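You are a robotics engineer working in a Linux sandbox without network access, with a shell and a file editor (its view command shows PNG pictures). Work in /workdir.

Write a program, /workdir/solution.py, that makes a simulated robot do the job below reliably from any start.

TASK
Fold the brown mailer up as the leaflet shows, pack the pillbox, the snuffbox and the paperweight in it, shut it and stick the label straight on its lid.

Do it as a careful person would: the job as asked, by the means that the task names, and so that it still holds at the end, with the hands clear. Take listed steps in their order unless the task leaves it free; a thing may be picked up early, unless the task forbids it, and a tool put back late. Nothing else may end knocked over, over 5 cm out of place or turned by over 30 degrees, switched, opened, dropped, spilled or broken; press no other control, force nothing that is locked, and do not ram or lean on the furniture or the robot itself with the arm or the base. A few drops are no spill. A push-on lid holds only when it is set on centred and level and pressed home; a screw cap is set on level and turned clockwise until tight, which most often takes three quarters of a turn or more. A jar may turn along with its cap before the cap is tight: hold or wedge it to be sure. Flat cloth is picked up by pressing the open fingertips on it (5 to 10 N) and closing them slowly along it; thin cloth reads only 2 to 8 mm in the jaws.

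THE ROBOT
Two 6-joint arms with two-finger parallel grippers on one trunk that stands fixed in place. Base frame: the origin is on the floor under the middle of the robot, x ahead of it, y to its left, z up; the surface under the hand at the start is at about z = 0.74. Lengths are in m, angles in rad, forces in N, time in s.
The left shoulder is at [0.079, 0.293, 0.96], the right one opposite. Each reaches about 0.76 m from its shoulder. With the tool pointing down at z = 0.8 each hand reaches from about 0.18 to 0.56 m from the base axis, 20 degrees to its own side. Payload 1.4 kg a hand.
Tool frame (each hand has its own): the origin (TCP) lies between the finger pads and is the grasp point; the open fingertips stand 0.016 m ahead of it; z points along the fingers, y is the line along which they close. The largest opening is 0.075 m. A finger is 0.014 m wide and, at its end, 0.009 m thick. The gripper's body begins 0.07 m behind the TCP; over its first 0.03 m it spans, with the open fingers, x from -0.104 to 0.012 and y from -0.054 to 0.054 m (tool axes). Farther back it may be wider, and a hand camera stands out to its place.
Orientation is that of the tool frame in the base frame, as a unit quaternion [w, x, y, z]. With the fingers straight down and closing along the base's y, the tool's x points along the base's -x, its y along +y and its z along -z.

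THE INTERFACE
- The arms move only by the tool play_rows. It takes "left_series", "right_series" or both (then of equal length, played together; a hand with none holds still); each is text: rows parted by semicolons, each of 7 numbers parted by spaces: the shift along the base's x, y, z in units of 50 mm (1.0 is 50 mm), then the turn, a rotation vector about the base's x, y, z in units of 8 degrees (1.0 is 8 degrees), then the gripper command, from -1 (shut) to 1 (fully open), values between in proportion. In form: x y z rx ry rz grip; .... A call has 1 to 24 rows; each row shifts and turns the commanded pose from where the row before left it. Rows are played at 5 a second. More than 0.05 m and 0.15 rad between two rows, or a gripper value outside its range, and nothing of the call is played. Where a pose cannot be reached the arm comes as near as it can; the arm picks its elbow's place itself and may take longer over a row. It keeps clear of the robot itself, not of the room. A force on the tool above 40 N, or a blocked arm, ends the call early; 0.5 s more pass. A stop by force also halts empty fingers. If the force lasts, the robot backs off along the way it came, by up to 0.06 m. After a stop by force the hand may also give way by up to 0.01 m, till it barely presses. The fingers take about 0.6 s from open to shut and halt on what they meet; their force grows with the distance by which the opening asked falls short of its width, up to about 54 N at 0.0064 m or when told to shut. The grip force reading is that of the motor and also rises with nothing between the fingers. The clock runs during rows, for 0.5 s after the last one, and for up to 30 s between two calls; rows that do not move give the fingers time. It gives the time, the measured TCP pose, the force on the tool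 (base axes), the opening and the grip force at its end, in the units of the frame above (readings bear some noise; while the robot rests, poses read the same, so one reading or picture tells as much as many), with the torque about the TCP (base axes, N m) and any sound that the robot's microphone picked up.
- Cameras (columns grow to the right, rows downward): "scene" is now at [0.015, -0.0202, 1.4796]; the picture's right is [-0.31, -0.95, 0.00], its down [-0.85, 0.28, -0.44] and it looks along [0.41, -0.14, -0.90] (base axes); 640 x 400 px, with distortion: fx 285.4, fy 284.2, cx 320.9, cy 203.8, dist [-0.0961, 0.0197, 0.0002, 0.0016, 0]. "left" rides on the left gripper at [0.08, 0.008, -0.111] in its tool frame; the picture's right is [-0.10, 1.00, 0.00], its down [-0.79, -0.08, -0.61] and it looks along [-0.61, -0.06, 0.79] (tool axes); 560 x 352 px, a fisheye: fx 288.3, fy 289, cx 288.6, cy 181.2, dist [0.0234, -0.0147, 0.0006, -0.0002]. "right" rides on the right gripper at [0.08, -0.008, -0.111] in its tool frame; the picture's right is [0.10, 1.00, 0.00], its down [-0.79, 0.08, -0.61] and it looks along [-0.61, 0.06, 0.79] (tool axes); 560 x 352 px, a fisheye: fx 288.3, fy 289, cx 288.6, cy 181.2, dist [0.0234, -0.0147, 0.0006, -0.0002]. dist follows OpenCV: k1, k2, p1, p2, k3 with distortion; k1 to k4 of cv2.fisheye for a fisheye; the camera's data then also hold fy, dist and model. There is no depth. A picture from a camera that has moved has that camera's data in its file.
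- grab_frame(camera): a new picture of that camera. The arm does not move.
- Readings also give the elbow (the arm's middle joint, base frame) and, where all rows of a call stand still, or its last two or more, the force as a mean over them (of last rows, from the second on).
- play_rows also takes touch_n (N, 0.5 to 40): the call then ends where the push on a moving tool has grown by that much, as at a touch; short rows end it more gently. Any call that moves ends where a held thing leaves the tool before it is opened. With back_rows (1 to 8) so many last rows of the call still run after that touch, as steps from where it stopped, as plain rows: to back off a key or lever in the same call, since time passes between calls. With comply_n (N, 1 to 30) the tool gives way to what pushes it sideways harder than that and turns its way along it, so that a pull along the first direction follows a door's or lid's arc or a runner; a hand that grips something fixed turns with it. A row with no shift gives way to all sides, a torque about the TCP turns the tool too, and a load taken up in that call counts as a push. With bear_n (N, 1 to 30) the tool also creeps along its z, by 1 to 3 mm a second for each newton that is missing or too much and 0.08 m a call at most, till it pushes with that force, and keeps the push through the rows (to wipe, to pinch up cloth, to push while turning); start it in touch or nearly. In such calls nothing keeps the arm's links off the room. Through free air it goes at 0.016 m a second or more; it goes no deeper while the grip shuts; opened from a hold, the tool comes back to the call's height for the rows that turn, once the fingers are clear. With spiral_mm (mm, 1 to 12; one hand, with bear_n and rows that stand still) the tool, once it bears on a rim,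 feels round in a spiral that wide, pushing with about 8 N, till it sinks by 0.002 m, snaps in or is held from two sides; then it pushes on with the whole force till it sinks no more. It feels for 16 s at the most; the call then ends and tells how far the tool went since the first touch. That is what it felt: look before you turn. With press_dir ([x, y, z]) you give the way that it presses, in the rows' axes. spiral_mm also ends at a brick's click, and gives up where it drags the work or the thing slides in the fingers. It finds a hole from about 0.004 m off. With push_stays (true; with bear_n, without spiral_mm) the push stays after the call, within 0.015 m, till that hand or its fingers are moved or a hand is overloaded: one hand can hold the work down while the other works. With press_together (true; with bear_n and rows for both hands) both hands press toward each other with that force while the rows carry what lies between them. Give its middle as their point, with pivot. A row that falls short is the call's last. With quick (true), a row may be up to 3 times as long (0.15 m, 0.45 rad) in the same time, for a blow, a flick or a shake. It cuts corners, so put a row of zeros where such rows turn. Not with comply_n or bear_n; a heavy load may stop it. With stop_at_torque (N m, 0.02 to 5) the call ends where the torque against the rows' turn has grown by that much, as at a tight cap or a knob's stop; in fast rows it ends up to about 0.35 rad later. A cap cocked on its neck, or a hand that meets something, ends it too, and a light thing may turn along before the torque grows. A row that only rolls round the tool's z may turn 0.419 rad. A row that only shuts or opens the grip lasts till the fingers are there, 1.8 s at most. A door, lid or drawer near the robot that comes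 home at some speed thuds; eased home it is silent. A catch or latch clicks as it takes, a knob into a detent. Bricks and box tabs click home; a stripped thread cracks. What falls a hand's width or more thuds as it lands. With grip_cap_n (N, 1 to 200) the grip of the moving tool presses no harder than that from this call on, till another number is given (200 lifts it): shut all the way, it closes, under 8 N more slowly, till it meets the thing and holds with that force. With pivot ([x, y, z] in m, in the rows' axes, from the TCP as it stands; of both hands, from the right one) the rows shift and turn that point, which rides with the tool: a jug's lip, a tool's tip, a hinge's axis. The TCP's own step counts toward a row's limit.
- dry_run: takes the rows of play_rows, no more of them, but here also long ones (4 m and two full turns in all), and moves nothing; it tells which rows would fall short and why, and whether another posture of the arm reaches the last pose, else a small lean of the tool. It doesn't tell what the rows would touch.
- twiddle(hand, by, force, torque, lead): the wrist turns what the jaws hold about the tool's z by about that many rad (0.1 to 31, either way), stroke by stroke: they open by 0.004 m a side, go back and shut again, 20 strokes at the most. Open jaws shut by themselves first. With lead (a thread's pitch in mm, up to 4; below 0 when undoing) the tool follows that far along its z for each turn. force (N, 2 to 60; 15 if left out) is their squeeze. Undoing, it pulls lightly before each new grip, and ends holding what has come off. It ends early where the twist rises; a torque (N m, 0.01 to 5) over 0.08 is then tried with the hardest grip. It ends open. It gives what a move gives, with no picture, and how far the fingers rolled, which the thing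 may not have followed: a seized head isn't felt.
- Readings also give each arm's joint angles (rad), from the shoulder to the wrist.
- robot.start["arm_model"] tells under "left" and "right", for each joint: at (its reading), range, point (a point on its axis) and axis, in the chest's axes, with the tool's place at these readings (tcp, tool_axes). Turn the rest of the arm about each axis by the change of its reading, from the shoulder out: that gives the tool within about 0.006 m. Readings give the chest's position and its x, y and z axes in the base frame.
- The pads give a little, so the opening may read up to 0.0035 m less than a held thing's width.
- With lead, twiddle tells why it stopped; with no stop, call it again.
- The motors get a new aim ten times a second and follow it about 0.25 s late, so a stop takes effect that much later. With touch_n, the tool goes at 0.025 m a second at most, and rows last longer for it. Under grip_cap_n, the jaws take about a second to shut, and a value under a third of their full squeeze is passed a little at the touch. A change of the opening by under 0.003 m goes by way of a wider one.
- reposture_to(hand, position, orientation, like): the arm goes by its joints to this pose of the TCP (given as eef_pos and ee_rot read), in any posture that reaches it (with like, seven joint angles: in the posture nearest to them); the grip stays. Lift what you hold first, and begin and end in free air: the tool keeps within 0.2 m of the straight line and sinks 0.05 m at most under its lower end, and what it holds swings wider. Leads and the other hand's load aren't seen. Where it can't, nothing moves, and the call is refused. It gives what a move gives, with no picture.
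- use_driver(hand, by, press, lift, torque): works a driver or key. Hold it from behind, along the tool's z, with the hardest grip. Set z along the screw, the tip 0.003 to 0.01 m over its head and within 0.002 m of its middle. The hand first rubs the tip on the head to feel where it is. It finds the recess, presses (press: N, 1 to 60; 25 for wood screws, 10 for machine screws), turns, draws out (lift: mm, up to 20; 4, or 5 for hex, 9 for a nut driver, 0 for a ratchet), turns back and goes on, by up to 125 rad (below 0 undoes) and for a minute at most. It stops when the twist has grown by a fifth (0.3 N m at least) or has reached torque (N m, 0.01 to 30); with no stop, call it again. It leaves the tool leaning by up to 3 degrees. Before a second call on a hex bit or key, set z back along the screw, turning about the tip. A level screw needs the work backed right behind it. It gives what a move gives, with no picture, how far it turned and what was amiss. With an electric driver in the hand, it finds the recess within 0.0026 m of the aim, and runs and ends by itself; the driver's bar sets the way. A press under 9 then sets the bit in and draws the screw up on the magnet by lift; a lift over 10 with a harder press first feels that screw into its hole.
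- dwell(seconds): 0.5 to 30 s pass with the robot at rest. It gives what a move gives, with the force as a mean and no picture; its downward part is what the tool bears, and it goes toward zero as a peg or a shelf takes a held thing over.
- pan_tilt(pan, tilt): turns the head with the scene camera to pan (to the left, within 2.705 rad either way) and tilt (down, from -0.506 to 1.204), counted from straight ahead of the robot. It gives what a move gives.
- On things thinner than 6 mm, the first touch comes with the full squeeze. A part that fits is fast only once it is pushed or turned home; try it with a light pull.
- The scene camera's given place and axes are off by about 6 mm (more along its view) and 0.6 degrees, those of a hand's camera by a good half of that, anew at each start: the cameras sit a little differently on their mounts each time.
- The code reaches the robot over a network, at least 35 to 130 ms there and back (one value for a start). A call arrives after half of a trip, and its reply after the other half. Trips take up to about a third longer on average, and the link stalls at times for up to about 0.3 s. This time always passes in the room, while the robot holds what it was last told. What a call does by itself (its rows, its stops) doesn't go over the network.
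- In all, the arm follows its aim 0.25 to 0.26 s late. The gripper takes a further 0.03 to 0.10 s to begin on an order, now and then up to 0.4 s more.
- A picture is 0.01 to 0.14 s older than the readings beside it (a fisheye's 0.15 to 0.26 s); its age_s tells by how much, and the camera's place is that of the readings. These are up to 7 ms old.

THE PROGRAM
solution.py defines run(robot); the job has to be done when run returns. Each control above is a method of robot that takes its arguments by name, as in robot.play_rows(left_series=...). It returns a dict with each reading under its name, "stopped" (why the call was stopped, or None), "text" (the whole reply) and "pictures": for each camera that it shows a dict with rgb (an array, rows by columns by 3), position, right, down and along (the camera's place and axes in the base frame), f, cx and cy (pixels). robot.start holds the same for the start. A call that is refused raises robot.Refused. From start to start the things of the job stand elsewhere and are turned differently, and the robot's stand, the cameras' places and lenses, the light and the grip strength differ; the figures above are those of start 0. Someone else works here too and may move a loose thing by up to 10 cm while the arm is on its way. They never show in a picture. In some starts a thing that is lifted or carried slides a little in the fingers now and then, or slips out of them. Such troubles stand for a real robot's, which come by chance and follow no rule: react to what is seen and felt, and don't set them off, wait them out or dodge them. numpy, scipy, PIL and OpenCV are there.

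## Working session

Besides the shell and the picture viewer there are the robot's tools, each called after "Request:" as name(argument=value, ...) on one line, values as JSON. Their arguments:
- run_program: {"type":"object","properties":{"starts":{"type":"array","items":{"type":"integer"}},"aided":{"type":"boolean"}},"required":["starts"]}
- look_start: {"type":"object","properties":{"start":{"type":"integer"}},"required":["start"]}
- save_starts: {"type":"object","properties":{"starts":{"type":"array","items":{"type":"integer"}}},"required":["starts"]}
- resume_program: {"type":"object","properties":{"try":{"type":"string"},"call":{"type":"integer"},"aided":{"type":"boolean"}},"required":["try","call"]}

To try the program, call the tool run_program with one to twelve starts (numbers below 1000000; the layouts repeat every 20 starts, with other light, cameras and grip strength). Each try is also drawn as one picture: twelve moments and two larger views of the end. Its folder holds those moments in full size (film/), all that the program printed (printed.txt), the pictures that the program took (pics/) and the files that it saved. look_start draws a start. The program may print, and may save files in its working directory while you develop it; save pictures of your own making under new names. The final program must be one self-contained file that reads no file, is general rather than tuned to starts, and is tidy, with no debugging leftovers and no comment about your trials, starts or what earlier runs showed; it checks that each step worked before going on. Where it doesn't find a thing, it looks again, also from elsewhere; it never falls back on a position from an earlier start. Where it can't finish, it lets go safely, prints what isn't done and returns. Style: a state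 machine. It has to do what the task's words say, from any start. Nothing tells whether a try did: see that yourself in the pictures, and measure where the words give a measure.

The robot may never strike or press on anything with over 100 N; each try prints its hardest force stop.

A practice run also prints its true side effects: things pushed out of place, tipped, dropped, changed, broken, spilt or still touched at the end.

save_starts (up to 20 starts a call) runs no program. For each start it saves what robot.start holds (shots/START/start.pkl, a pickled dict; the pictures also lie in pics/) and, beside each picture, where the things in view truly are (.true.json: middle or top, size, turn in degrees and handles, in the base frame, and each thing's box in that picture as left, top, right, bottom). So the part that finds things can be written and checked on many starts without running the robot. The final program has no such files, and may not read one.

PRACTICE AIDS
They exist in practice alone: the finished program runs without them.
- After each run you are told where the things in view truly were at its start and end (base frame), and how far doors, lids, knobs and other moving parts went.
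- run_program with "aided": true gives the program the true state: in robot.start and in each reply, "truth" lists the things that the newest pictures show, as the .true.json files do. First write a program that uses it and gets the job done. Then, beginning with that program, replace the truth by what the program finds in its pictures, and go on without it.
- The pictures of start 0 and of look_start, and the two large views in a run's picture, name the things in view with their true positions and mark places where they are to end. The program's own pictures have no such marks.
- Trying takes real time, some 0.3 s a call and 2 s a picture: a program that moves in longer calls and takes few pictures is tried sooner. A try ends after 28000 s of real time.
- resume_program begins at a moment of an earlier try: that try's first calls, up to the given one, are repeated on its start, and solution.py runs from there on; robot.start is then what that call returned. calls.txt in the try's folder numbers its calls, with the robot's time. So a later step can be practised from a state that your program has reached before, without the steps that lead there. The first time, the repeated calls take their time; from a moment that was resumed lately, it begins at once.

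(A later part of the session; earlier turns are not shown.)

```bash
cd /workdir; cat src/j_zeyes.py src/c_fit.py; cat dev/harness.py dev/x1.py
```

```text
# ------------------------------------------------------------------ looking

def watch_pose(box, hand):
    """A pose from which a hand's camera has the whole mailer in view."""
    level = Pose.level(max(box.p[0], 0.345), box.p[1], np.clip(box.yaw, -8, 8))
    return Side(level, hand).pose((-70, 160, 220), (25, -8, 22))


THING_AREA, LABEL_AREA = ((0.44, 0.2), (0.29, 0.42)), ((0.38, -0.38), (0.22, 0.24))


class Eyes:
    """Finds the things of the job in the cameras' pictures."""

    def __init__(self, rig):
        self.rig, self.views = rig, []

    def find_blank(self, attempt):
        """The flat blank's pose by the scene camera, which is set right by it."""
        rig = self.rig
        rig.robot.pan_tilt(pan=(0, -0.25, 0.25, 0)[attempt % 4 - 1], tilt=1.12)
        view = rig.look('scene')
        blank = search_blank(view, Pose.level(0.32, 0, 0), 0.27, np.arange(-48, 49, 4))
        for reaches in ((12, 8, 5, 3), (4, 3, 3)):
            camera, _ = camera_from_blank(view, blank, view.pose, reaches, (0.02, 0.03))
            if camera is None:
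                return None
            seen = view.pose * camera.inverse() * blank
            blank = Pose.level(*view.on_level(view.project(seen.p)[None], TABLE_Z)[0, :2], seen.yaw)
        camera, _ = camera_from_blank(view, blank, view.pose, (4, 3, 3), (0.006, 0.01))
        if camera is None:
            return None
        rig.scene_error = rig.scene_error * view.pose.inverse() * camera
        return blank

    def watch(self, box):
        """Pictures of the mailer from both hands and the head."""
        rig = self.rig
        rig.fly({hand: watch_pose(box, hand) for hand in HANDS}, OPENING)
        return [rig.look('scene'), rig.look('left', steady=True), rig.look('right')]

    def survey(self, mailer, expected, fixed):
        """The mailer as it is now. If it isn't seen where it should be, it is sought all over the table."""
        for attempt in range(3):
            self.views = self.watch(mailer.pose)
            seen, support = fit_mailer(self.views, mailer, expected, fixed)
            if support < 0.8 * WELL_SEEN:
                park(self.rig)
                guess = mailer.folded(expected) if attempt else mailer
                mailer = mailer.placed(search_mailer(self.rig.look('scene'), guess, 0.22, np.arange(-90, 91, 6)).pose)
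            elif attempt or np.linalg.norm(seen.pose.p - mailer.pose.p) < 0.07:
                if is_shut(seen, NEARLY_SHUT):
                    return seen.folded({'lid': 180 - seen['back'] - lid_gape(self.views[1:], seen.pose)})
                return seen
            else:
                mailer, self.rig.card = seen, Shape(seen).points()
        raise Failure('lost sight of the mailer')

    def glance(self, mailer, expected, fixed):
        """The mailer's pose by the head and the left hand while the right hand is at work on it, or None.

        It may have slid to or from the robot; `expected` gives, for a pose, the likely angles of the hinges in work.
        """
        self.rig.fly({'left': watch_pose(mailer.pose, 'left')}, OPENING)
        views, fits = [self.rig.look('scene'), self.rig.look('left', steady=True)], []
        for slid in (0, -12, 12, -24, 24):
            pose = mailer.pose * Pose(slid * MM * EX)
            angles = expected(pose)
            fits.append(Fit(views, Mailer(pose, mailer.angles | angles | fixed)))
            fits[-1].refine((8, 5, 3, 3), [0.3 if name in fixed else 8 if name in angles else 2 for name in NAMES])
        fit = max(fits, key=lambda fit: fit.support().sum())
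        return fit.mailer.pose if fit.support().sum() > WELL_SEEN else None

    def tour(self, hand, area, z):
        """Views of an area, each with the part to search: first from the head, then also from a hand over it."""
        rig, (middle, reach) = self.rig, area
        park(rig)
        yield rig.look('scene'), middle, reach
        for share in ((0, 0), (-0.3, 0.45), (0.3, 0.3), (0, -0.45)):
            target = middle + np.multiply(share, reach) * (1, SIDE[hand])
            pose = looking_at(hand, np.r_[target, z], 0, 12, 180, 0.34)
            if rig.arms[hand].room(pose) > 0:
                rig.play({hand: rig.swing(hand, pose, OPENING)})
                yield rig.look('scene'), middle, reach
                yield rig.look(hand, steady=True), target, 0.18

    def find_things(self):
        """Where each of the things to pack stands."""
        spots = {}
        for view, around, reach in self.tour('left', THING_AREA, TABLE_Z):
            for name in THINGS.keys() - spots.keys():
                spot, score = find_thing(view, name, around, reach)
                if score > 0.7:
                    spots[name] = spot
            if len(spots) == len(THINGS):
                return {name: spots[name] for name in THINGS}
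        raise Failure('could not find the ' + ' and the '.join(THINGS.keys() - spots.keys()))

    def look_closely(self, name, spot, grasp):
        """A thing's pose from just before the grasp, or None if it isn't there."""
        rig = self.rig
        rig.fly({'left': grasp_pose(spot.p, grasp) * Pose((0, 0, -0.07))}, OPENING)
        view = rig.look('left', steady=True)
        for reach, least in ((0.045, 0.5), (0.12, 0.65)):
            found, score = find_thing(view, name, spot.p[:2], reach)
            if score > least:
                return found
        return None

    def find_label(self):
        """The label's pose on its feeder."""
        for view, around, reach in self.tour('right', LABEL_AREA, LABEL_Z):
            label, score = find_label(view, around, reach)
            if score > 0.7:
                return label
        raise Failure('could not find the label')

    def look_at_label(self, label):
        """The label's pose from close by, or None if it isn't there."""
        rig = self.rig
        rig.play({'right': rig.swing('right', looking_at('right', label.p, label.yaw, 0, 0, 0.19), OPENING)})
        label, score = find_label(rig.look('right', steady=True), label.p[:2], 0.07)
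        return label if score > 0.7 else None

    def label_slip(self, hold):
        """How the label lies in the right hand, against how it should, or None if it isn't there."""
        rig = self.rig
        meant = label_in_hand(rig.tip('right'), hold)
        fits = [fit_label(view, fit_label(view, meant)[0]) for view in (rig.look('scene'), rig.look('left'))]
        label, score = fits[0] if fits[0][1] > 0.4 else max(fits, key=lambda fit: fit[1])
        if score < 0.2:
            return None
        return sure_slip(meant.inverse() * label) if score > 0.4 else Pose()

    def label_on_lid(self, box):
        """The label's pose against its place on the lid by the latest survey, or None if it isn't there."""
        place = label_place(box)
        sightings = [find_label(view, place.p[:2], 0.07, place.p[2]) for view in self.views]
        label, score = max(sightings, key=lambda found: min(found[1], 0.8))
        return place.inverse() * label if score > 0.6 else None


# ------------------------------------------------- the mailer in pictures

NAMES = list(PANELS)
CORNERS = np.array([panel.outline[np.minimum(np.arange(8), len(panel.outline) - 1)] for panel in PANELS.values()])
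HINGES = np.array([(panel.hinge, panel.axis) for panel in PANELS.values()])
FOLD_RANGE = {'front': (-4, 130), 'back': (-4, 160), 'lid': (-25, 96), 'tuck': (-54, 130), 'ear': (-50, 110),
              'wing': (-50, 98), 'outer': (0, 96), 'inner': (-100, 130)}
WELL_SEEN = 120
CAMERA_DOUBT = np.repeat([0.001, 0.003], 3)


def carried_by(name):
    """This panel and all that hang on it."""
    return [name] + [other for child, panel in PANELS.items() if panel.parent == name for other in carried_by(child)]


def edge_samples():
    """Points along all edges in the flat blank: each one's panel, and its place, tangent, outward way and normal."""
    owners, samples = [], []
    for k, panel in enumerate(PANELS.values()):
        for a, b in zip(panel.outline, np.roll(panel.outline, -1, axis=0)):
            count, outward = round(np.linalg.norm(b - a) / 0.007), unit(np.cross(b - a, EZ))
            outward *= np.sign(outward @ (a - panel.outline.mean(axis=0)))
            owners += [k] * count
            samples += [(a + (b - a) * (n + 0.5) / count, unit(b - a), outward, EZ) for n in range(count)]
    return np.array(owners), np.array(samples)


CARRIES = np.array([[other in carried_by(name) for other in NAMES] for name in NAMES])
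EDGE_OWNERS, EDGE_SAMPLES = edge_samples()
ALL_EDGES = CARRIES[0, EDGE_OWNERS]
MOVED_EDGES = {
    name: carried[EDGE_OWNERS] & (np.linalg.norm(np.cross(EDGE_SAMPLES[:, 0] - panel.hinge, panel.axis), axis=1) > MM)
    for carried, (name, panel) in zip(CARRIES, PANELS.items())}

Edges = namedtuple('Edges', 'owners points across scale miss fit support')


class Shape:
    """A mailer's panels where they stand."""

    def __init__(self, mailer):
        poses = mailer.panel_poses().values()
        self.axes, self.origins = np.array([pose.R.T for pose in poses]), np.array([pose.p for pose in poses])
        self.corners = CORNERS @ self.axes + self.origins[:, None]

    def points(self):
        """Points along all panels' edges, and some between these."""
        edges = (EDGE_SAMPLES[:, :1] @ self.axes[EDGE_OWNERS])[:, 0] + self.origins[EDGE_OWNERS]
        return np.vstack([edges, (edges + self.corners[EDGE_OWNERS, :4].mean(axis=1))[::3] / 2])

    def depths(self, eye, rays):
        """How far each ray from the eye goes before it meets a panel."""
        spokes, normals = self.corners - eye, self.axes[:, 2]
        sides = (rays @ np.cross(spokes, np.roll(spokes, -1, axis=1)).reshape(-1, 3).T).reshape(len(rays), -1, 8)
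        depths = dot(spokes[:, 0], normals) / (rays @ normals.T + 1e-12)
        return np.where((sides.min(axis=2) * sides.max(axis=2) >= -1e-14) & (depths > 0), depths, np.inf).min(axis=1)

    def edges(self, view, camera, chosen, reach):
        """The chosen edge points that a view should show, and how they match what lies within `reach` pixels."""
        owners = EDGE_OWNERS[chosen]
        points, tangents, outward, normals = (EDGE_SAMPLES[chosen] @ self.axes[owners]).transpose(1, 0, 2)
        points = points + self.origins[owners]
        distance = np.linalg.norm(points - camera.p, axis=1)
        across = np.cross(tangents, points - camera.p)
        length = np.linalg.norm(across, axis=1) / distance
        across = unit(across * np.sign(dot(across, outward) + 1e-12)[:, None])
        points += CARD / 2 * MM * normals * np.sign(dot(normals, across))[:, None]
        beyond = self.depths(camera.p, unit(points + 1.5 * MM * across - camera.p)) - distance
        seen = (beyond > 5 * MM) & (dot(across, outward) > 0.1)
        pixels, shifted = view.project(np.stack([points[seen], points[seen] + MM * across[seen]]), camera)
        scale = np.linalg.norm(shifted - pixels, axis=1)
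        outline, length = np.isinf(beyond[seen]), length[seen]
        miss, fit, support = match_edges(view, pixels, (shifted - pixels) / scale[:, None], outline, reach)
        return Edges(owners[seen], points[seen], across[seen], scale / MM, miss, fit * length, support * length)


def match_edges(view, pixels, normals, outline, reach):
    """For each edge point: the best match's offset, how clear it is, and how far the picture speaks for an edge."""
    if not len(pixels):
        return np.zeros((3, 0))
    offsets = np.arange(-reach - 2, reach + 2.1, 0.5)
    spots = (pixels[:, None] + offsets[:, None] * normals[:, None]).astype(np.float32)
    profiles = cv2.remap(view.layers, spots, None, cv2.INTER_LINEAR, borderValue=(0, 0, 0, 1))
    tint, shade, kind, hidden = profiles.transpose(2, 0, 1)
    step = np.hypot((tint[:, 2:-6] - tint[:, 6:-2]) / 0.06, (shade[:, 2:-6] - shade[:, 6:-2]) / 0.2)
    inside, outside, clear = kind[:, :-8], kind[:, 8:], 1 - np.maximum(hidden[:, :-8], hidden[:, 8:])
    likely = np.where(outline[:, None], 1 - 0.6 * outside.clip(0), 1 + outside.clip(None, 0))
    fit = step / (step + 0.6) * inside.clip(0) * likely * clear * (1 - 0.4 * (offsets[4:-4] / reach) ** 2)
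    best, middle = fit.argmax(axis=1), len(offsets) // 2
    against = 0.3 - 0.5 * kind[:, 0].clip(None, 0) + 0.2 * outline * kind[:, -1].clip(0)
    in_sight = 1 - hidden[:, middle - 4:middle + 5].max(axis=1)
    return offsets[4:-4][best], fit.max(axis=1), fit.max(axis=1) - against * in_sight


class Fit:
    """Fits the mailer's place and angles to its edges in several views."""

    def __init__(self, views, mailer, expected=None):
        self.views, self.mailer, self.guess, self.expected = views, mailer, dict(mailer.angles), expected
        self.slips = np.zeros((len(views), 6))

    def edges(self, mailer, chosen=ALL_EDGES, reach=2):
        shape = Shape(mailer)
        return [shape.edges(view, view.pose.nudged(slip), chosen, reach) for view, slip in zip(self.views, self.slips)]

    def support(self, mailer=None, chosen=ALL_EDGES):
        """For each panel, how far the pictures speak for its edges."""
        in_views = self.edges(mailer or self.mailer, chosen)
        return sum(np.bincount(edges.owners, edges.support, len(NAMES)) for edges in in_views)

    def refine(self, reaches, give):
        """Least squares steps; each hinge may leave its guessed angle by about `give` degrees."""
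        doubt = np.r_[0.05, 0.05, 0.3, np.radians(give[1:]), np.tile(CAMERA_DOUBT, len(self.views))]
        for reach in reaches:
            mailer, shape, rows, misses = self.mailer, Shape(self.mailer), [], []
            hinges, axes = (HINGES @ shape.axes).transpose(1, 0, 2)
            hinges = hinges + shape.origins
            for k, (view, edges) in enumerate(zip(self.views, self.edges(mailer, reach=reach))):
                moments = np.cross(edges.points, edges.across)
                folds = (moments @ axes.T + edges.across @ np.cross(hinges, axes).T) * CARRIES.T[edges.owners]
                slips = np.zeros((len(moments), len(self.views), 6))
                slips[:, k] = -np.c_[edges.across, moments - np.cross(view.pose.p, edges.across)]
                turns = moments[:, 2] - np.cross(mailer.pose.p, edges.across)[:, 2]
                slopes = np.c_[edges.across[:, :2], turns, folds[:, 1:], slips.reshape(len(slips), self.slips.size)]
                rows.append(slopes * edges.scale[:, None])
                misses.append((edges.miss, (edges.fit - 0.15).clip(0)))
            J, (miss, weight) = np.vstack(rows), np.hstack(misses)
            strayed = np.radians([mailer[name] - self.guess[name] for name in NAMES[1:]])
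            offset, step = np.r_[0, 0, 0, strayed, self.slips.ravel()], np.zeros(len(doubt))
            for width in (reach, reach / 2, reach / 4):
                robust = J.T * (weight / (1 + ((miss - J @ step) / width) ** 2) / (1 + reach / 2))
                step = np.linalg.solve(robust @ J + np.diag(doubt ** -2), robust @ miss - offset / doubt ** 2)
            angles = {name: mailer[name] + turned for name, turned in zip(NAMES[1:], np.degrees(step[3:]))}
            self.mailer = Mailer(mailer.pose.nudged(np.r_[step[:2], 0, 0, 0, step[2]]), angles)
            self.slips += step[-self.slips.size:].reshape(-1, 6)

    def scan(self, name, loose):
        """Try all angles of one hinge. Of the panels that it carries, those on loose hinges can't speak against one."""
        dangling = [child for child in carried_by(name)[1:] if child in loose]
        unsure = np.isin(NAMES, [other for child in dangling for other in carried_by(child)])

        def score(angle):
            support = self.support(self.mailer.folded({name: angle}), MOVED_EDGES[name])
            return support[~unsure | (support > 0)].sum() - min(0.08 * abs(angle - self.expected[name]), 4)

        stride = 3.0 if 'lid' in carried_by(name) else 6.0
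        best = max([self.mailer[name], *np.arange(*FOLD_RANGE[name.split()[-1]], stride)], key=score)
        best = max(best + stride * np.array([0, -0.33, 0.33]), key=score)
        self.mailer, self.guess[name] = self.mailer.folded({name: best}), best

    def settle(self, loose, fixed, give):
        """Scan the loose hinges and those that the pictures speak against, till none of them moves."""
        for _ in range(3):
            old = self.mailer
            loose = (loose | {name for name, support in zip(NAMES, self.support()) if support < -4}) - set(fixed)
            for name in NAMES:
                if name in loose and FOLD_RANGE.get(name.split()[-1]):
                    self.scan(name, loose)
            self.refine((4, 3, 2), give)
            moved = [name for name in NAMES if abs(self.mailer[name] - old[name]) > 8]
            if not moved:
                break
            loose = {other for name in moved for other in carried_by(name) + [PANELS[name].parent]}


def search_mailer(view, mailer, reach, yaws):
    """The mailer moved to the level pose near its own at which its outline fits the picture best."""
    around, eye = mailer.pose.p, view.pose.p

    def paint(canvas, to_cells, yaw):
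        rays = Shape(mailer.placed(Pose.level(*around[:2], yaw))).corners - eye
        for corners in to_cells((eye - around + rays * (TABLE_Z - eye[2]) / rays[..., 2:])[..., :2]):
            cv2.fillConvexPoly(canvas, corners, 1, shift=3)

    return mailer.placed(search_shape(view, view.layers[..., 2], around, reach, mailer.pose.yaw + yaws, 0.36, paint))


def lid_gape(views, box):
    """By how many degrees a nearly shut lid stands open: the hands' views show a dark gap along its near edges."""
    gapes, shifts, along, across = np.meshgrid(np.arange(-3, 24), np.arange(-3, 3.1, 0.5), np.arange(15, 96, 4),
                                               (-1.3, 1.3), indexing='ij')
    u, z = WALL_U - along * cosd(gapes), LID_HEIGHT + CARD / 2 + along * sind(gapes)
    points, contrast = np.stack([u, WING_V + shifts + across, z], axis=-1) * MM, 0
    for view in views:
        shade = view.sample(view.layers[..., 1], view.project(box.apply(points * (1, SIDE[view.name], 1))))
        contrast += np.tanh(2 * (shade[..., 0] - shade[..., 1])).mean(axis=2).max(axis=1)
    return gapes[contrast.argmax(), 0, 0, 0]


def fit_mailer(views, before, expected, fixed):
    """The mailer as the views show it, and how well they do; the first view is from above.

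    `expected` gives likely angles of the hinges that were worked on since it was seen before,
    `fixed` those of the hinges that can't have moved.
    """
    give = np.array([0.3 if name in fixed else 12 if name in expected else 3 for name in NAMES])
    guess = before.folded(expected | fixed)
    starts = [guess]
    for mailer in (guess, before.folded(fixed))[:1 + bool(expected)]:
        for reach, yaws in ((0.13, np.arange(-40, 41, 5)), (0.02, np.arange(-4, 5, 2))):
            mailer = search_mailer(views[0], mailer, reach, yaws)
        starts.append(mailer)
    fits, best = [Fit(views, start, guess.angles) for start in starts], (None, -np.inf)
    for fit in fits:
        fit.refine((12, 8, 5, 3), give)
    for fit in sorted(fits, key=lambda fit: -fit.support().sum()) + [Fit(views, guess, guess.angles)]:
        fit.settle(set(expected), fixed, give)
        best = max(best, (fit.mailer, fit.support().sum()), key=lambda found: found[1])
        if best[1] > WELL_SEEN:
            break
    return best


# ---- DEV HARNESS
import pickle, os, time, traceback, inspect, sys, types
np.set_printoptions(linewidth=200, suppress=True, precision=1)
TRUE_NAME={'front':'front wall','back':'back wall','lid':'lid','tuck':'tuck flap'}
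CENTRE={'front':(-78.9,0),'back':(78.9,0),'lid':(156.2,0),'tuck':(230.2,0)}
for _h in HANDS:
    for _a,_b,_c in (('front ear','front ear',(-77.7,117.3)),('back ear','back ear',(77.7,117.3)),('wing','lid wing',(157,106.8)),('outer','outer wall',(0,126)),('top','wall top',(0,156.8)),('inner','inner wall',(0,187))):
        TRUE_NAME[_h+' '+_a]=_h+' '+_b; CENTRE[_h+' '+_a]=(_c[0],_c[1]*SIDE[_h])
CFG=dict(truth=True,stop=None,resume=None,snap=True)
_LOG=[None]
def log(*a):
    if _LOG[0] is None: _LOG[0]=open(CFG.get('log','log.txt'),'w')
    print(*a,file=_LOG[0],flush=True)
SPENT,CALLS=Counter(),Counter()
class Spy:
    def __init__(s, robot, n=0):
        s.r=robot; s.start=robot.start; s.Refused=robot.Refused; s.n=n; s.truth={}; s.now={}; s.clock=0; s.take(robot.start)
    def take(s,r):
        s.clock=r.get('clock',s.clock)
        if r.get('truth'):
            s.now={t['name'].replace('brown mailer ',''):t for t in r['truth']}
            for k in ('brown mailer','label feeder','label','pillbox','snuffbox','paperweight'):
                if k in s.now and k in s.truth and k!='label':
                    d=np.linalg.norm(np.subtract(s.now[k]['centre'],s.truth[k]['centre']))
                    if d>0.02: log('   MOVED',k,'%d mm'%(d*1000),s.now[k]['centre'],s.now[k]['yaw'],s.now[k]['tilt'],'call',s.n)
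            s.truth.update(s.now)
    def __getattr__(s, name):
        def call(**k):
            s.n+=1
            t0=time.time(); r=getattr(s.r,name)(**k); SPENT[name]+=time.time()-t0; CALLS[name]+=1
            if name!='dry_run': s.take(r)
            if name in('play_rows','dwell'):
                ex=[l for l in r['text'].split('\n') if l and not l.startswith(('left_','right_','clock','chest','head','left joints','right joints','stops so far'))]
                if ex or r['stopped']: log('   [call %d]'%s.n,r['stopped'],ex)
            return r
        return call
def _mkpose(p,R): return Pose(p,R)
_m=types.ModuleType('devmod'); _m._mkpose=_mkpose; _mkpose.__module__='devmod'; sys.modules['devmod']=_m
Pose.__reduce__=lambda s:(_mkpose,(s.p,s.R))
def short(n): return ''.join({'right':'R','left':'L','outer':'o','inner':'i','top':'t','front':'F','back':'B','ear':'e','wing':'w'}.get(w,w) for w in n.split())
def fmt_angles(a,hide=()): return ' '.join('%s=%d'%(short(n),round(v)) for n,v in a.items() if abs(v)>=1 and n not in hide)
def true_angles(T): return {n:T[k]['now'] for n,k in TRUE_NAME.items() if k in T}
def true_mailer(T,now=None):
    now=now or T; A=true_angles(T); P=Mailer(Pose(),A).panel_poses()
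    pairs=[(P[n].apply(np.r_[CENTRE[n],1.4]*MM),now[k]['centre']) for n,k in TRUE_NAME.items() if k in now and ('wing' not in n and n not in('lid','tuck') and 'ear' not in n or abs(A.get('back',0))<1)]
    if 'brown mailer' in now: pairs+=[(np.zeros(3),now['brown mailer']['centre'])]*2
    if len(pairs)<3: return None
    a,b=(np.array(x)[:,:2] for x in zip(*pairs)); a0,b0=a-a.mean(0),b-b.mean(0)
    yaw=np.degrees(np.arctan2((a0[:,0]*b0[:,1]-a0[:,1]*b0[:,0]).sum(),(a0*b0).sum()))
    if np.sqrt((a0**2).sum())<0.1 and 'brown mailer' in now: yaw=now['brown mailer']['yaw']+90
    return Mailer(Pose.level(*(b.mean(0)-about(EZ,yaw)[:2,:2]@a.mean(0)),yaw),A)
def fmt_pose(p): return '(%.1f %.1f %.1f)'%(p.p[0]*1000,p.p[1]*1000,p.yaw)
def status(rig,hide=()):
    s=rig.robot; m=true_mailer(s.truth,s.now)
    return fmt_angles(true_angles(s.truth),hide)+(' | '+fmt_pose(m.pose)+(' t%d'%s.now['brown mailer']['tilt'] if s.now.get('brown mailer',{}).get('tilt') else '') if m else '')
def pack_view(v): return dict(rgb=v.rgb,focal=v.focal,centre=v.centre,dist=v.dist,fisheye=v.fisheye,pose=(v.pose.p,v.pose.R),name=v.name)
def unpack_view(d): return View(dict(rgb=d['rgb'],f=d['focal'][0],fy=d['focal'][1],cx=d['centre'][0]+.5,cy=d['centre'][1]+.5,dist=d['dist'],model='fisheye' if d['fisheye'] else ''),Pose(*d['pose']),d['name'])
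JOB=[None]
def snap(rig,views,tag,**kw):
    if CFG['snap']:
        pickle.dump(dict(views=[pack_view(v) for v in views],truth=rig.robot.truth,now=rig.robot.now,off=getattr(JOB[0],'off',Pose()),
        hands={h:(rig.tip(h).p,rig.tip(h).R,rig.opening(h),rig.joints(h)) for h in HANDS},**kw),open('snap_%04d_%s.pkl'%(rig.robot.n,tag),'wb'))
def unsnap(path):
    d=pickle.load(open(path,'rb'))
    if 'views' in d: d['views']=[unpack_view(v) for v in d['views']]
    else: d['views']=[unpack_view(d)]
    return d
def watch_plays(job):
    rig=job.rig; orig=rig.play
    def play(rows,*a,**k):
        ok=orig(rows,*a,**k); f=sys._getframe(1)
        while f.f_code.co_name in('move','grip','stroke','play','approach'): f=f.f_back
        box=job.mailer.pose if job.mailer else Pose()
        log('  %3d %s:%d'%(rig.robot.n,f.f_code.co_name,f.f_lineno-f.f_code.co_firstlineno),'' if ok else 'STOP',
            *['%s%s d%s g%d'%(h[0],Side(box,h).local(rig.tip(h).p).round().astype(int),(Side(box,h).local(rig.aimed(h).p)-Side(box,h).local(rig.tip(h).p)).round().astype(int),rig.opening(h)*1000) for h in rows],'|',status(rig,HIDE[0]))
        return ok
    rig.play=play
HIDE=[()]
_fit_mailer=fit_mailer
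def fit_mailer(views,before,expected,fixed):
    t0=time.process_time(); m,q=_fit_mailer(views,before,expected,fixed); job=JOB[0]
    if job:
        s=job.rig.robot; t=true_mailer(s.truth,s.now); bad=''
        if t:
            e=t.pose.step_to(m.pose); bad='err(%.0f %.0f %.1f) '%(e[0]*1000,e[1]*1000,np.degrees(e[5]))
            bad+=' '.join('%s %d/%d'%(short(n),m[n],t[n]) for n in NAMES[1:] if TRUE_NAME[n] in s.now and abs(m[n]-t[n])>(3.5 if n in('front','back','lid') else 7) and n not in fixed and n.split()[-1] not in('top','inner'))
        log('  SEEN q%d %.1fs'%(q,time.process_time()-t0),fmt_angles({n:v for n,v in m.angles.items() if abs(v)>4 and n not in fixed}),fmt_pose(m.pose),bad)
        snap(job.rig,views,'survey',before=(before.pose,before.angles),expected=expected,fixed=fixed)
    return m,q
class LogEyes(Eyes):
    def err(s,name,P,turn=0):
        t=s.rig.robot.truth.get(name)
        return name+' '+('None' if P is None else fmt_pose(P)+(' err %s %d'%(((P.p[:2]-t['centre'][:2])/MM).round(),wrap(P.yaw-t['yaw']-turn,180)) if t else ''))
    def find_blank(s,attempt):
        b=Eyes.find_blank(s,attempt); t=true_mailer(s.rig.robot.truth,s.rig.robot.now); log('  BLANK',b and fmt_pose(b),t and fmt_pose(t.pose)); return b
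    def find_things(s):
        r=Eyes.find_things(s); log('  THINGS',*[s.err(n,P) for n,P in r.items()]); return r
    def look_closely(s,name,spot,grasp):
        r=Eyes.look_closely(s,name,spot,grasp); log('  CLOSE',s.err(name,r),grasp); return r
    def find_label(s):
        r=Eyes.find_label(s); log('  LABEL',s.err('label',r,90)); return r
    def look_at_label(s,label):
        r=Eyes.look_at_label(s,label); log('  LABEL',s.err('label',r,90)); return r
    def label_slip(s,hold):
        r=Eyes.label_slip(s,hold); log('  SLIP',r and fmt_pose(r),hold); return r
    def survey(s,*a):
        r=Eyes.survey(s,*a)
        if is_shut(r,22): log('  GAPE',round(180-r['lid']-r['back']))
        return r
    def glance(s,mailer,expected,fixed):
        V=[]; lk=s.rig.look; s.rig.look=lambda *a,**k:V.append(lk(*a,**k)) or V[-1]
        r=Eyes.glance(s,mailer,expected,fixed); del s.rig.look; t=true_mailer(s.rig.robot.truth,s.rig.robot.now)
        log('  GLANCE',fmt_pose(mailer.pose),'->',r and fmt_pose(r),'true',t and fmt_pose(t.pose)); snap(s.rig,V,'glance',before=(mailer.pose,mailer.angles),expected=expected(r or mailer.pose),fixed=fixed); return r
    def label_on_lid(s,box):
        r=Eyes.label_on_lid(s,box); log('  ONLID',r and fmt_pose(r)); return r
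_feel=feel_lid
def feel_lid(rig,side):
    r=_feel(rig,side)
    if JOB[0]: log('  FELT',np.round(r).astype(int))
    return r
_run=run
def run(robot):
    t0=time.time(); job=JOB[0]=Job(Spy(robot)); rig=job.rig; job.eyes=LogEyes(rig); watch_plays(job); state=job.find_blank
    lg=globals()['let_go']
    def let_go_logged(r): log('LET GO',traceback.format_exc()[-420:]); lg(r)
    globals()['let_go']=let_go_logged
    try:
        while state and state.__name__!=CFG['stop']:
            last=rig.robot.n
            if len(job.locked)==2: HIDE[0]=[n for n in PANELS if 'ear' in n or n.split()[-1] in STRIP]
            nxt=job.step(state)
            if rig.robot.n!=last: log('== %s from call %d t=%d real=%d:'%(state.__name__,last,rig.robot.clock,time.time()-t0),status(rig))
            if state.__name__ in CFG: CFG[state.__name__](job)
            state=nxt
        if 'after' in CFG: CFG['after'](job)
    except Failure as e: print('FAILURE',state.__name__,e); log('FAILURE',e)
    except Exception: print(traceback.format_exc()[-400:]); log(traceback.format_exc())
    print('end t=%d cpu=%d'%(rig.robot.clock,time.process_time()),status(rig,HIDE[0]))
    log('spent',{k:(CALLS[k],round(v)) for k,v in SPENT.items()})
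    log('repeats',{k:v for k,v in job.attempts.items() if v>1})

def after(job):
    rig=job.rig
    if 'label' in rig.robot.truth:
        t=rig.robot.truth['label']; b=true_mailer(rig.robot.truth,rig.robot.now).pose
        log('LABEL AT',(b.local(t['centre'])/MM).round(),round(wrap(t['yaw']+90-b.yaw)),t['tilt'],job.hold)
CFG.update(after=after)
```

```bash
cd /workdir; ls runs | tail -15; ls runs/097_start1019 runs/097_start1019/film; head -5 runs/097_start1019/calls.txt; wc -l runs/097_start1019/calls.txt; cat src/b_rig.py
```

```text
096_start176
096_start177
096_start178
097_start1000
097_start1001
097_start1003
097_start1004
097_start1005
097_start1007
097_start1008
097_start1011
097_start1012
097_start1013
097_start1015
097_start1019
runs/097_start1019:
calls.txt
film
film.png
pics
printed.txt
solution.py

runs/097_start1019/film:
00_0s.png
01_65s.png
02_118s.png
03_161s.png
04_288s.png
05_413s.png
06_497s.png
07_566s.png
08_667s.png
09_733s.png
10_813s.png
11_886s.png
1 2.8 s play_rows
2 3.9 s pan_tilt
3 4.0 s grab_frame
4 8.5 s play_rows
5 9.2 s play_rows
484 runs/097_start1019/calls.txt


# ------------------------------------------------------------------ motion

ROW_TIME = 0.2
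ROWS_PER_CALL = 24
JOINT_STIFFNESS = np.array([80, 80, 80, 10, 14, 10.0])
JOINT_DRAG = np.array([0.004, 0.005, 0.004, 0.005, 0.005, 0.004])
MOST_LEAD = 0.22
NO_PUSH = np.zeros(6)
FEEDER_SIZE = np.array([120, 118, 75]) * MM

Leg = namedtuple('Leg', 'pose gap push', defaults=(None, None))
Row = namedtuple('Row', 'joints gap push')

OUT, UP, AWAY = (0, 60, 15), (0, 10, 70), (0, 90, 90)
DETOURS = [(None, None), (OUT, None), (None, OUT), (UP, None), (None, UP),
           (OUT, OUT), (UP, UP), (OUT, UP), (UP, OUT), (AWAY, AWAY)]


def series(steps):
    """Steps of the tool pose with gripper commands, in the form and units of the robot's rows."""
    units = np.repeat([0.05, np.radians(8), 1], [3, 3, 1])
    return '; '.join(' '.join(f'{number:.5f}' for number in step / units) for step in steps)


class Rig:
    """Moves the two hands through true poses and takes pictures with true camera poses.

    The joints are soft, so a wanted push is turned into a command that lies beyond the wanted place.
    """

    def __init__(self, robot):
        self.robot = robot
        self.reply = robot.start
        self.arms = {hand: Arm(hand, robot.start) for hand in HANDS}
        self.row = {hand: Row(self.arms[hand].home, OPENING, NO_PUSH) for hand in HANDS}
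        self.command = {hand: self.arms[hand].home for hand in HANDS}
        self.heading = {hand: np.zeros(6) for hand in HANDS}
        self.scene_error = Pose()
        self.feeder = None
        self.card = np.zeros((1, 3))
        self.clicked = False

    def joints(self, hand):
        arm = self.arms[hand]
        w, x, y, z = self.reply[hand + '_ee_rot']
        tip = Pose(self.reply[hand + '_eef_pos'], Rotation.from_quat([x, y, z, w]).as_matrix()) * TIP
        return arm.solve(tip, np.array(self.reply[hand + '_joint angles'])[JOINTS], true=False, margin=-0.1)[0]

    def tip(self, hand):
        """Where the fingertips are."""
        return self.arms[hand].true_pose(self.joints(hand))

    def aimed(self, hand):
        """Where the fingertips are meant to be."""
        return self.arms[hand].true_pose(self.row[hand].joints)

    def opening(self, hand):
        return self.reply[hand + '_finger_gap']

    def room(self, hand, poses):
        """The least room (m) that a hand has at these poses, the label feeder included."""
        hull = self.feeder.local(np.vstack([pose.apply(np.vstack([HAND_HULL, finger_hull(0)])) for pose in poses]))
        return min((np.abs(hull) - FEEDER_SIZE / 2).max(axis=1).min(), *(self.arms[hand].room(pose) for pose in poses))

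    def card_room(self, poses, gap):
        """How near a hand comes to the mailer at these poses."""
        return hand_distances(poses, gap, self.card).min()

    def line(self, hand, legs, speed=0.08, spin=35.0, after=None, least=1):
        """Rows along straight legs, each a Pose or a Leg."""
        arm, last, rows = self.arms[hand], after or self.row[hand], []
        here = arm.true_pose(last.joints)
        for leg in legs:
            goal, gap, push = leg if isinstance(leg, Leg) else Leg(leg)
            goal = goal or here
            gap = last.gap if gap is None else gap
            push = last.push if push is None else np.asarray(push, float)
            step, q = here.step_to(goal), last.joints
            seconds = max(np.linalg.norm(step[:3]) / speed, np.degrees(np.linalg.norm(step[3:])) / spin,
                          np.linalg.norm(push[:3] - last.push[:3]) / 20)
            count = max(least, int(np.ceil(seconds / ROW_TIME - 1e-6)))
            for share in np.arange(1, count + 1) / count:
                q, miss = arm.solve(here.nudged(step * share), q)
                if miss > 0.002:
                    raise OutOfReach(f'the {hand} hand cannot reach {goal.p.round(3)}')
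                rows.append(Row(q, last.gap + (gap - last.gap) * share, last.push + (push - last.push) * share))
            here, last = goal, rows[-1]
        return rows

    def together(self, legs, speed=0.08):
        """Rows for {hand: legs} in which the hands end each leg at the same time."""
        rows = {hand: [self.row[hand]] for hand in legs}
        for pair in zip(*legs.values()):
            count = max(len(self.line(hand, [leg], speed, after=rows[hand][-1])) for hand, leg in zip(legs, pair))
            for hand, leg in zip(legs, pair):
                rows[hand] += self.line(hand, [leg], speed, after=rows[hand][-1], least=count)
        return {hand: rows[hand][1:] for hand in legs}

    def turn_joints(self, hand, goal, gap, before):
        """Rows that take the hand to the goal by turning all joints evenly."""
        arm, first = self.arms[hand], before.joints
        last, miss = arm.solve(goal, first)
        if miss > 0.0001:
            last, miss = min((last, miss), arm.solve(goal, arm.home), key=lambda found: found[1])
        if miss > 0.002:
            raise OutOfReach(f'the {hand} hand cannot reach {goal.p.round(3)}')
        poses = [arm.read_pose(first + (last - first) * t) for t in np.linspace(0, 1, 9)]
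        steps = np.array([a.step_to(b) for a, b in zip(poses, poses[1:])]) * 8
        count = int(max(np.linalg.norm(steps[:, :3], axis=1).max() / 0.035,
                        np.linalg.norm(steps[:, 3:], axis=1).max() / 0.12)) + 1
        return [Row(first + (last - first) * k / count, gap, NO_PUSH) for k in range(1, count + 1)]

    def swing(self, hand, goal, gap=None, after=None):
        """Rows that take the hand to the goal through free air, by a detour if the mailer is in the way.

        The fingers open late and shut early.
        """
        arm, before, best = self.arms[hand], after or self.row[hand], (-np.inf, None)
        start, gap = arm.true_pose(before.joints), before.gap if gap is None else gap
        narrow = min(gap, before.gap)
        enough = min(0.02, self.card_room([start], narrow), self.card_room([goal], gap)) - 0.002
        for detour in DETOURS:
            stops = [pose.shifted(np.multiply(shift, (MM, SIDE[hand] * MM, MM)))
                     for pose, shift in zip((start, goal), detour) if shift]
            if any(arm.room(stop) < 0 for stop in stops):
                continue
            rows = [before]
            for stop in stops + [goal]:
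                rows += self.turn_joints(hand, stop, gap, rows[-1])
            way = [arm.true_pose(q) for a, b in zip(rows, rows[1:]) for q in ((a.joints + b.joints) / 2, b.joints)]
            early = int(0.65 * (len(rows) - 1))
            room = min(self.card_room(way[:2 * early + 1], narrow), self.card_room(way[2 * early:], gap))
            if room > best[0] + 0.002:
                best = room, [row._replace(gap=narrow) for row in rows[1:early + 1]] + rows[early + 1:]
            if room > enough:
                break
        return best[1]

    def approach(self, hand, above, gap, legs, speed=0.08):
        """Swing the hand to a pose and go on from there along straight legs."""
        rows = self.swing(hand, above, gap)
        return self.play({hand: rows + self.line(hand, legs, speed, after=rows[-1])})

    def steps(self, hand, rows):
        """The joint commands for the rows, and the steps of the tool pose and gripper commands that give them."""
        arm, commands, steps = self.arms[hand], [], []
        for row in rows:
            tip, points, axes = arm.chain(row.joints)
            self.heading[hand] = np.clip(self.heading[hand] + (row.joints - self.row[hand].joints) / 0.003, -1, 1)
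            lead = np.c_[np.cross(axes, tip.p - points), axes] @ row.push / JOINT_STIFFNESS
            command = row.joints + lead / max(1.0, np.abs(lead).max() / MOST_LEAD) + self.heading[hand] * JOINT_DRAG
            command = np.clip(command, arm.limits[:, 0] + 0.012, arm.limits[:, 1] - 0.012)
            here, there = (arm.read_pose(q) * TIP.inverse() for q in (self.command[hand], command))
            steps.append(np.r_[here.step_to(there), np.clip(2 * row.gap / OPENING - 1, -1, 1)])
            commands.append(command)
            self.row[hand], self.command[hand] = row, command
        return commands, steps

    def in_reach(self, hand, rows):
        """Whether the robot itself finds that it can play these rows."""
        kept = self.row[hand], self.command[hand], self.heading[hand]
        _, steps = self.steps(hand, rows[::-1 - len(rows) // ROWS_PER_CALL][::-1])
        self.row[hand], self.command[hand], self.heading[hand] = kept
        return 'short' not in self.robot.dry_run(**{hand + '_series': series(steps)})['text']

    def play(self, rows, carrying=False, resumes=3, **options):
        """Play {hand: rows} together. Tells whether all of them were played.

        The robot stops when something leaves a hand, and when the joints' friction adds too much to a push.
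        Unless the thing was being carried or a hand is off its course, the rows then go on, a push more gently.
        """
        length = max(len(r) for r in rows.values())
        rows = {hand: r + [r[-1]] * (length - len(r)) for hand, r in rows.items()}
        commands, steps = zip(*(self.steps(hand, r) for hand, r in rows.items()))
        steps = np.array(steps)
        shifts, turns = np.linalg.norm(steps[..., :3], axis=2), np.linalg.norm(steps[..., 3:6], axis=2)
        parts = np.maximum(shifts / 0.048, turns / 0.145).max(axis=0).astype(int) + 1
        steps[..., :6] /= parts[:, None]
        steps, source = np.repeat(steps, parts, axis=1), np.repeat(np.arange(length), parts)
        for first in range(0, steps.shape[1], ROWS_PER_CALL):
            call = {hand + '_series': series(part[first:first + ROWS_PER_CALL]) for hand, part in zip(rows, steps)}
            self.reply = self.robot.play_rows(**call, **options)
            self.clicked |= 'click' in self.reply['text']
            stop = self.reply['stopped'] or ''
            row = re.search(r'row (\d+)', stop) or re.search(r'out of reach.*?row (\d+)', self.reply['text'])
            last = source[first + int(row.group(1)) - 1] if row else length - 1
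            if stop:
                rest = {hand: [self.row[hand]] for hand in HANDS if self.row[hand].push.any()}
                rest |= {hand: r[min(last + 1, length - 1):] for hand, r in rows.items()}
                on_course = all(self.is_near(hand, r[max(last - 3, 0):last + 1]) for hand, r in rows.items())
                rubbed = 'passed its limit' in stop and on_course
                for hand in HANDS:
                    self.settle(hand)
                if rubbed:
                    rest = {hand: [row._replace(push=0.85 * row.push) for row in r] for hand, r in rest.items()}
                go_on = rubbed or 'left the tool' in stop and not carrying
                return bool(go_on and resumes) and self.play(rest, carrying, resumes - 1, **options)
            if row:
                short = re.findall(r'(\w+) hand out of reach', self.reply['text'])
                for hand, command in zip(rows, commands):
                    self.row[hand], self.command[hand] = rows[hand][last], command[last]
                    if hand in short:
                        self.settle(hand)
                return False
        return True

    def is_near(self, hand, rows, within=0.03):
        tip = self.tip(hand).p
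        return min(np.linalg.norm(self.arms[hand].true_pose(row.joints).p - tip) for row in rows) < within

    def settle(self, hand):
        """After a stop, command the pose that the hand has, so that the command is known again."""
        q = self.command[hand] = self.joints(hand)
        self.row[hand] = Row(q, self.row[hand].gap, NO_PUSH)
        with suppress(self.robot.Refused):
            self.reply = self.robot.reposture_to(hand=hand, position=self.reply[hand + '_eef_pos'],
                                                 orientation=self.reply[hand + '_ee_rot'],
                                                 like=self.reply[hand + '_joint angles'])

    def fly(self, goals, gap=None):
        """Swing the hands to {hand: pose}. A hand that doesn't get there starts afresh from where it is."""
        for _ in range(3):
            self.play({hand: self.swing(hand, goal, gap) for hand, goal in goals.items()})
            goals = {hand: goal for hand, goal in goals.items() if np.linalg.norm(self.tip(hand).p - goal.p) > 0.012}
            if not goals:
                return
            for hand in goals:
                self.settle(hand)

    def move(self, hand, legs, speed=0.08, spin=35.0, **options):
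        return self.play({hand: self.line(hand, legs, speed, spin)}, **options)

    def grip(self, hand, gap, **options):
        return self.play({hand: [self.row[hand]._replace(gap=gap)]}, **options)

    def look(self, camera, steady=False):
        """A view from a camera's true pose; `steady` lets a hand come to rest first."""
        if steady:
            self.grip(camera, self.row[camera].gap)
        picture = self.robot.grab_frame(camera=camera)['pictures'][camera]
        given = picture_pose(picture)
        if camera == 'scene':
            return View(picture, given * self.scene_error, camera)
        arm = self.arms[camera]
        q = arm.solve(given * arm.given_mount.inverse(), self.joints(camera), true=False, margin=-0.1)[0]
        view = View(picture, arm.true_pose(q) * arm.mount, camera)
        view.joints = q
        return view
```

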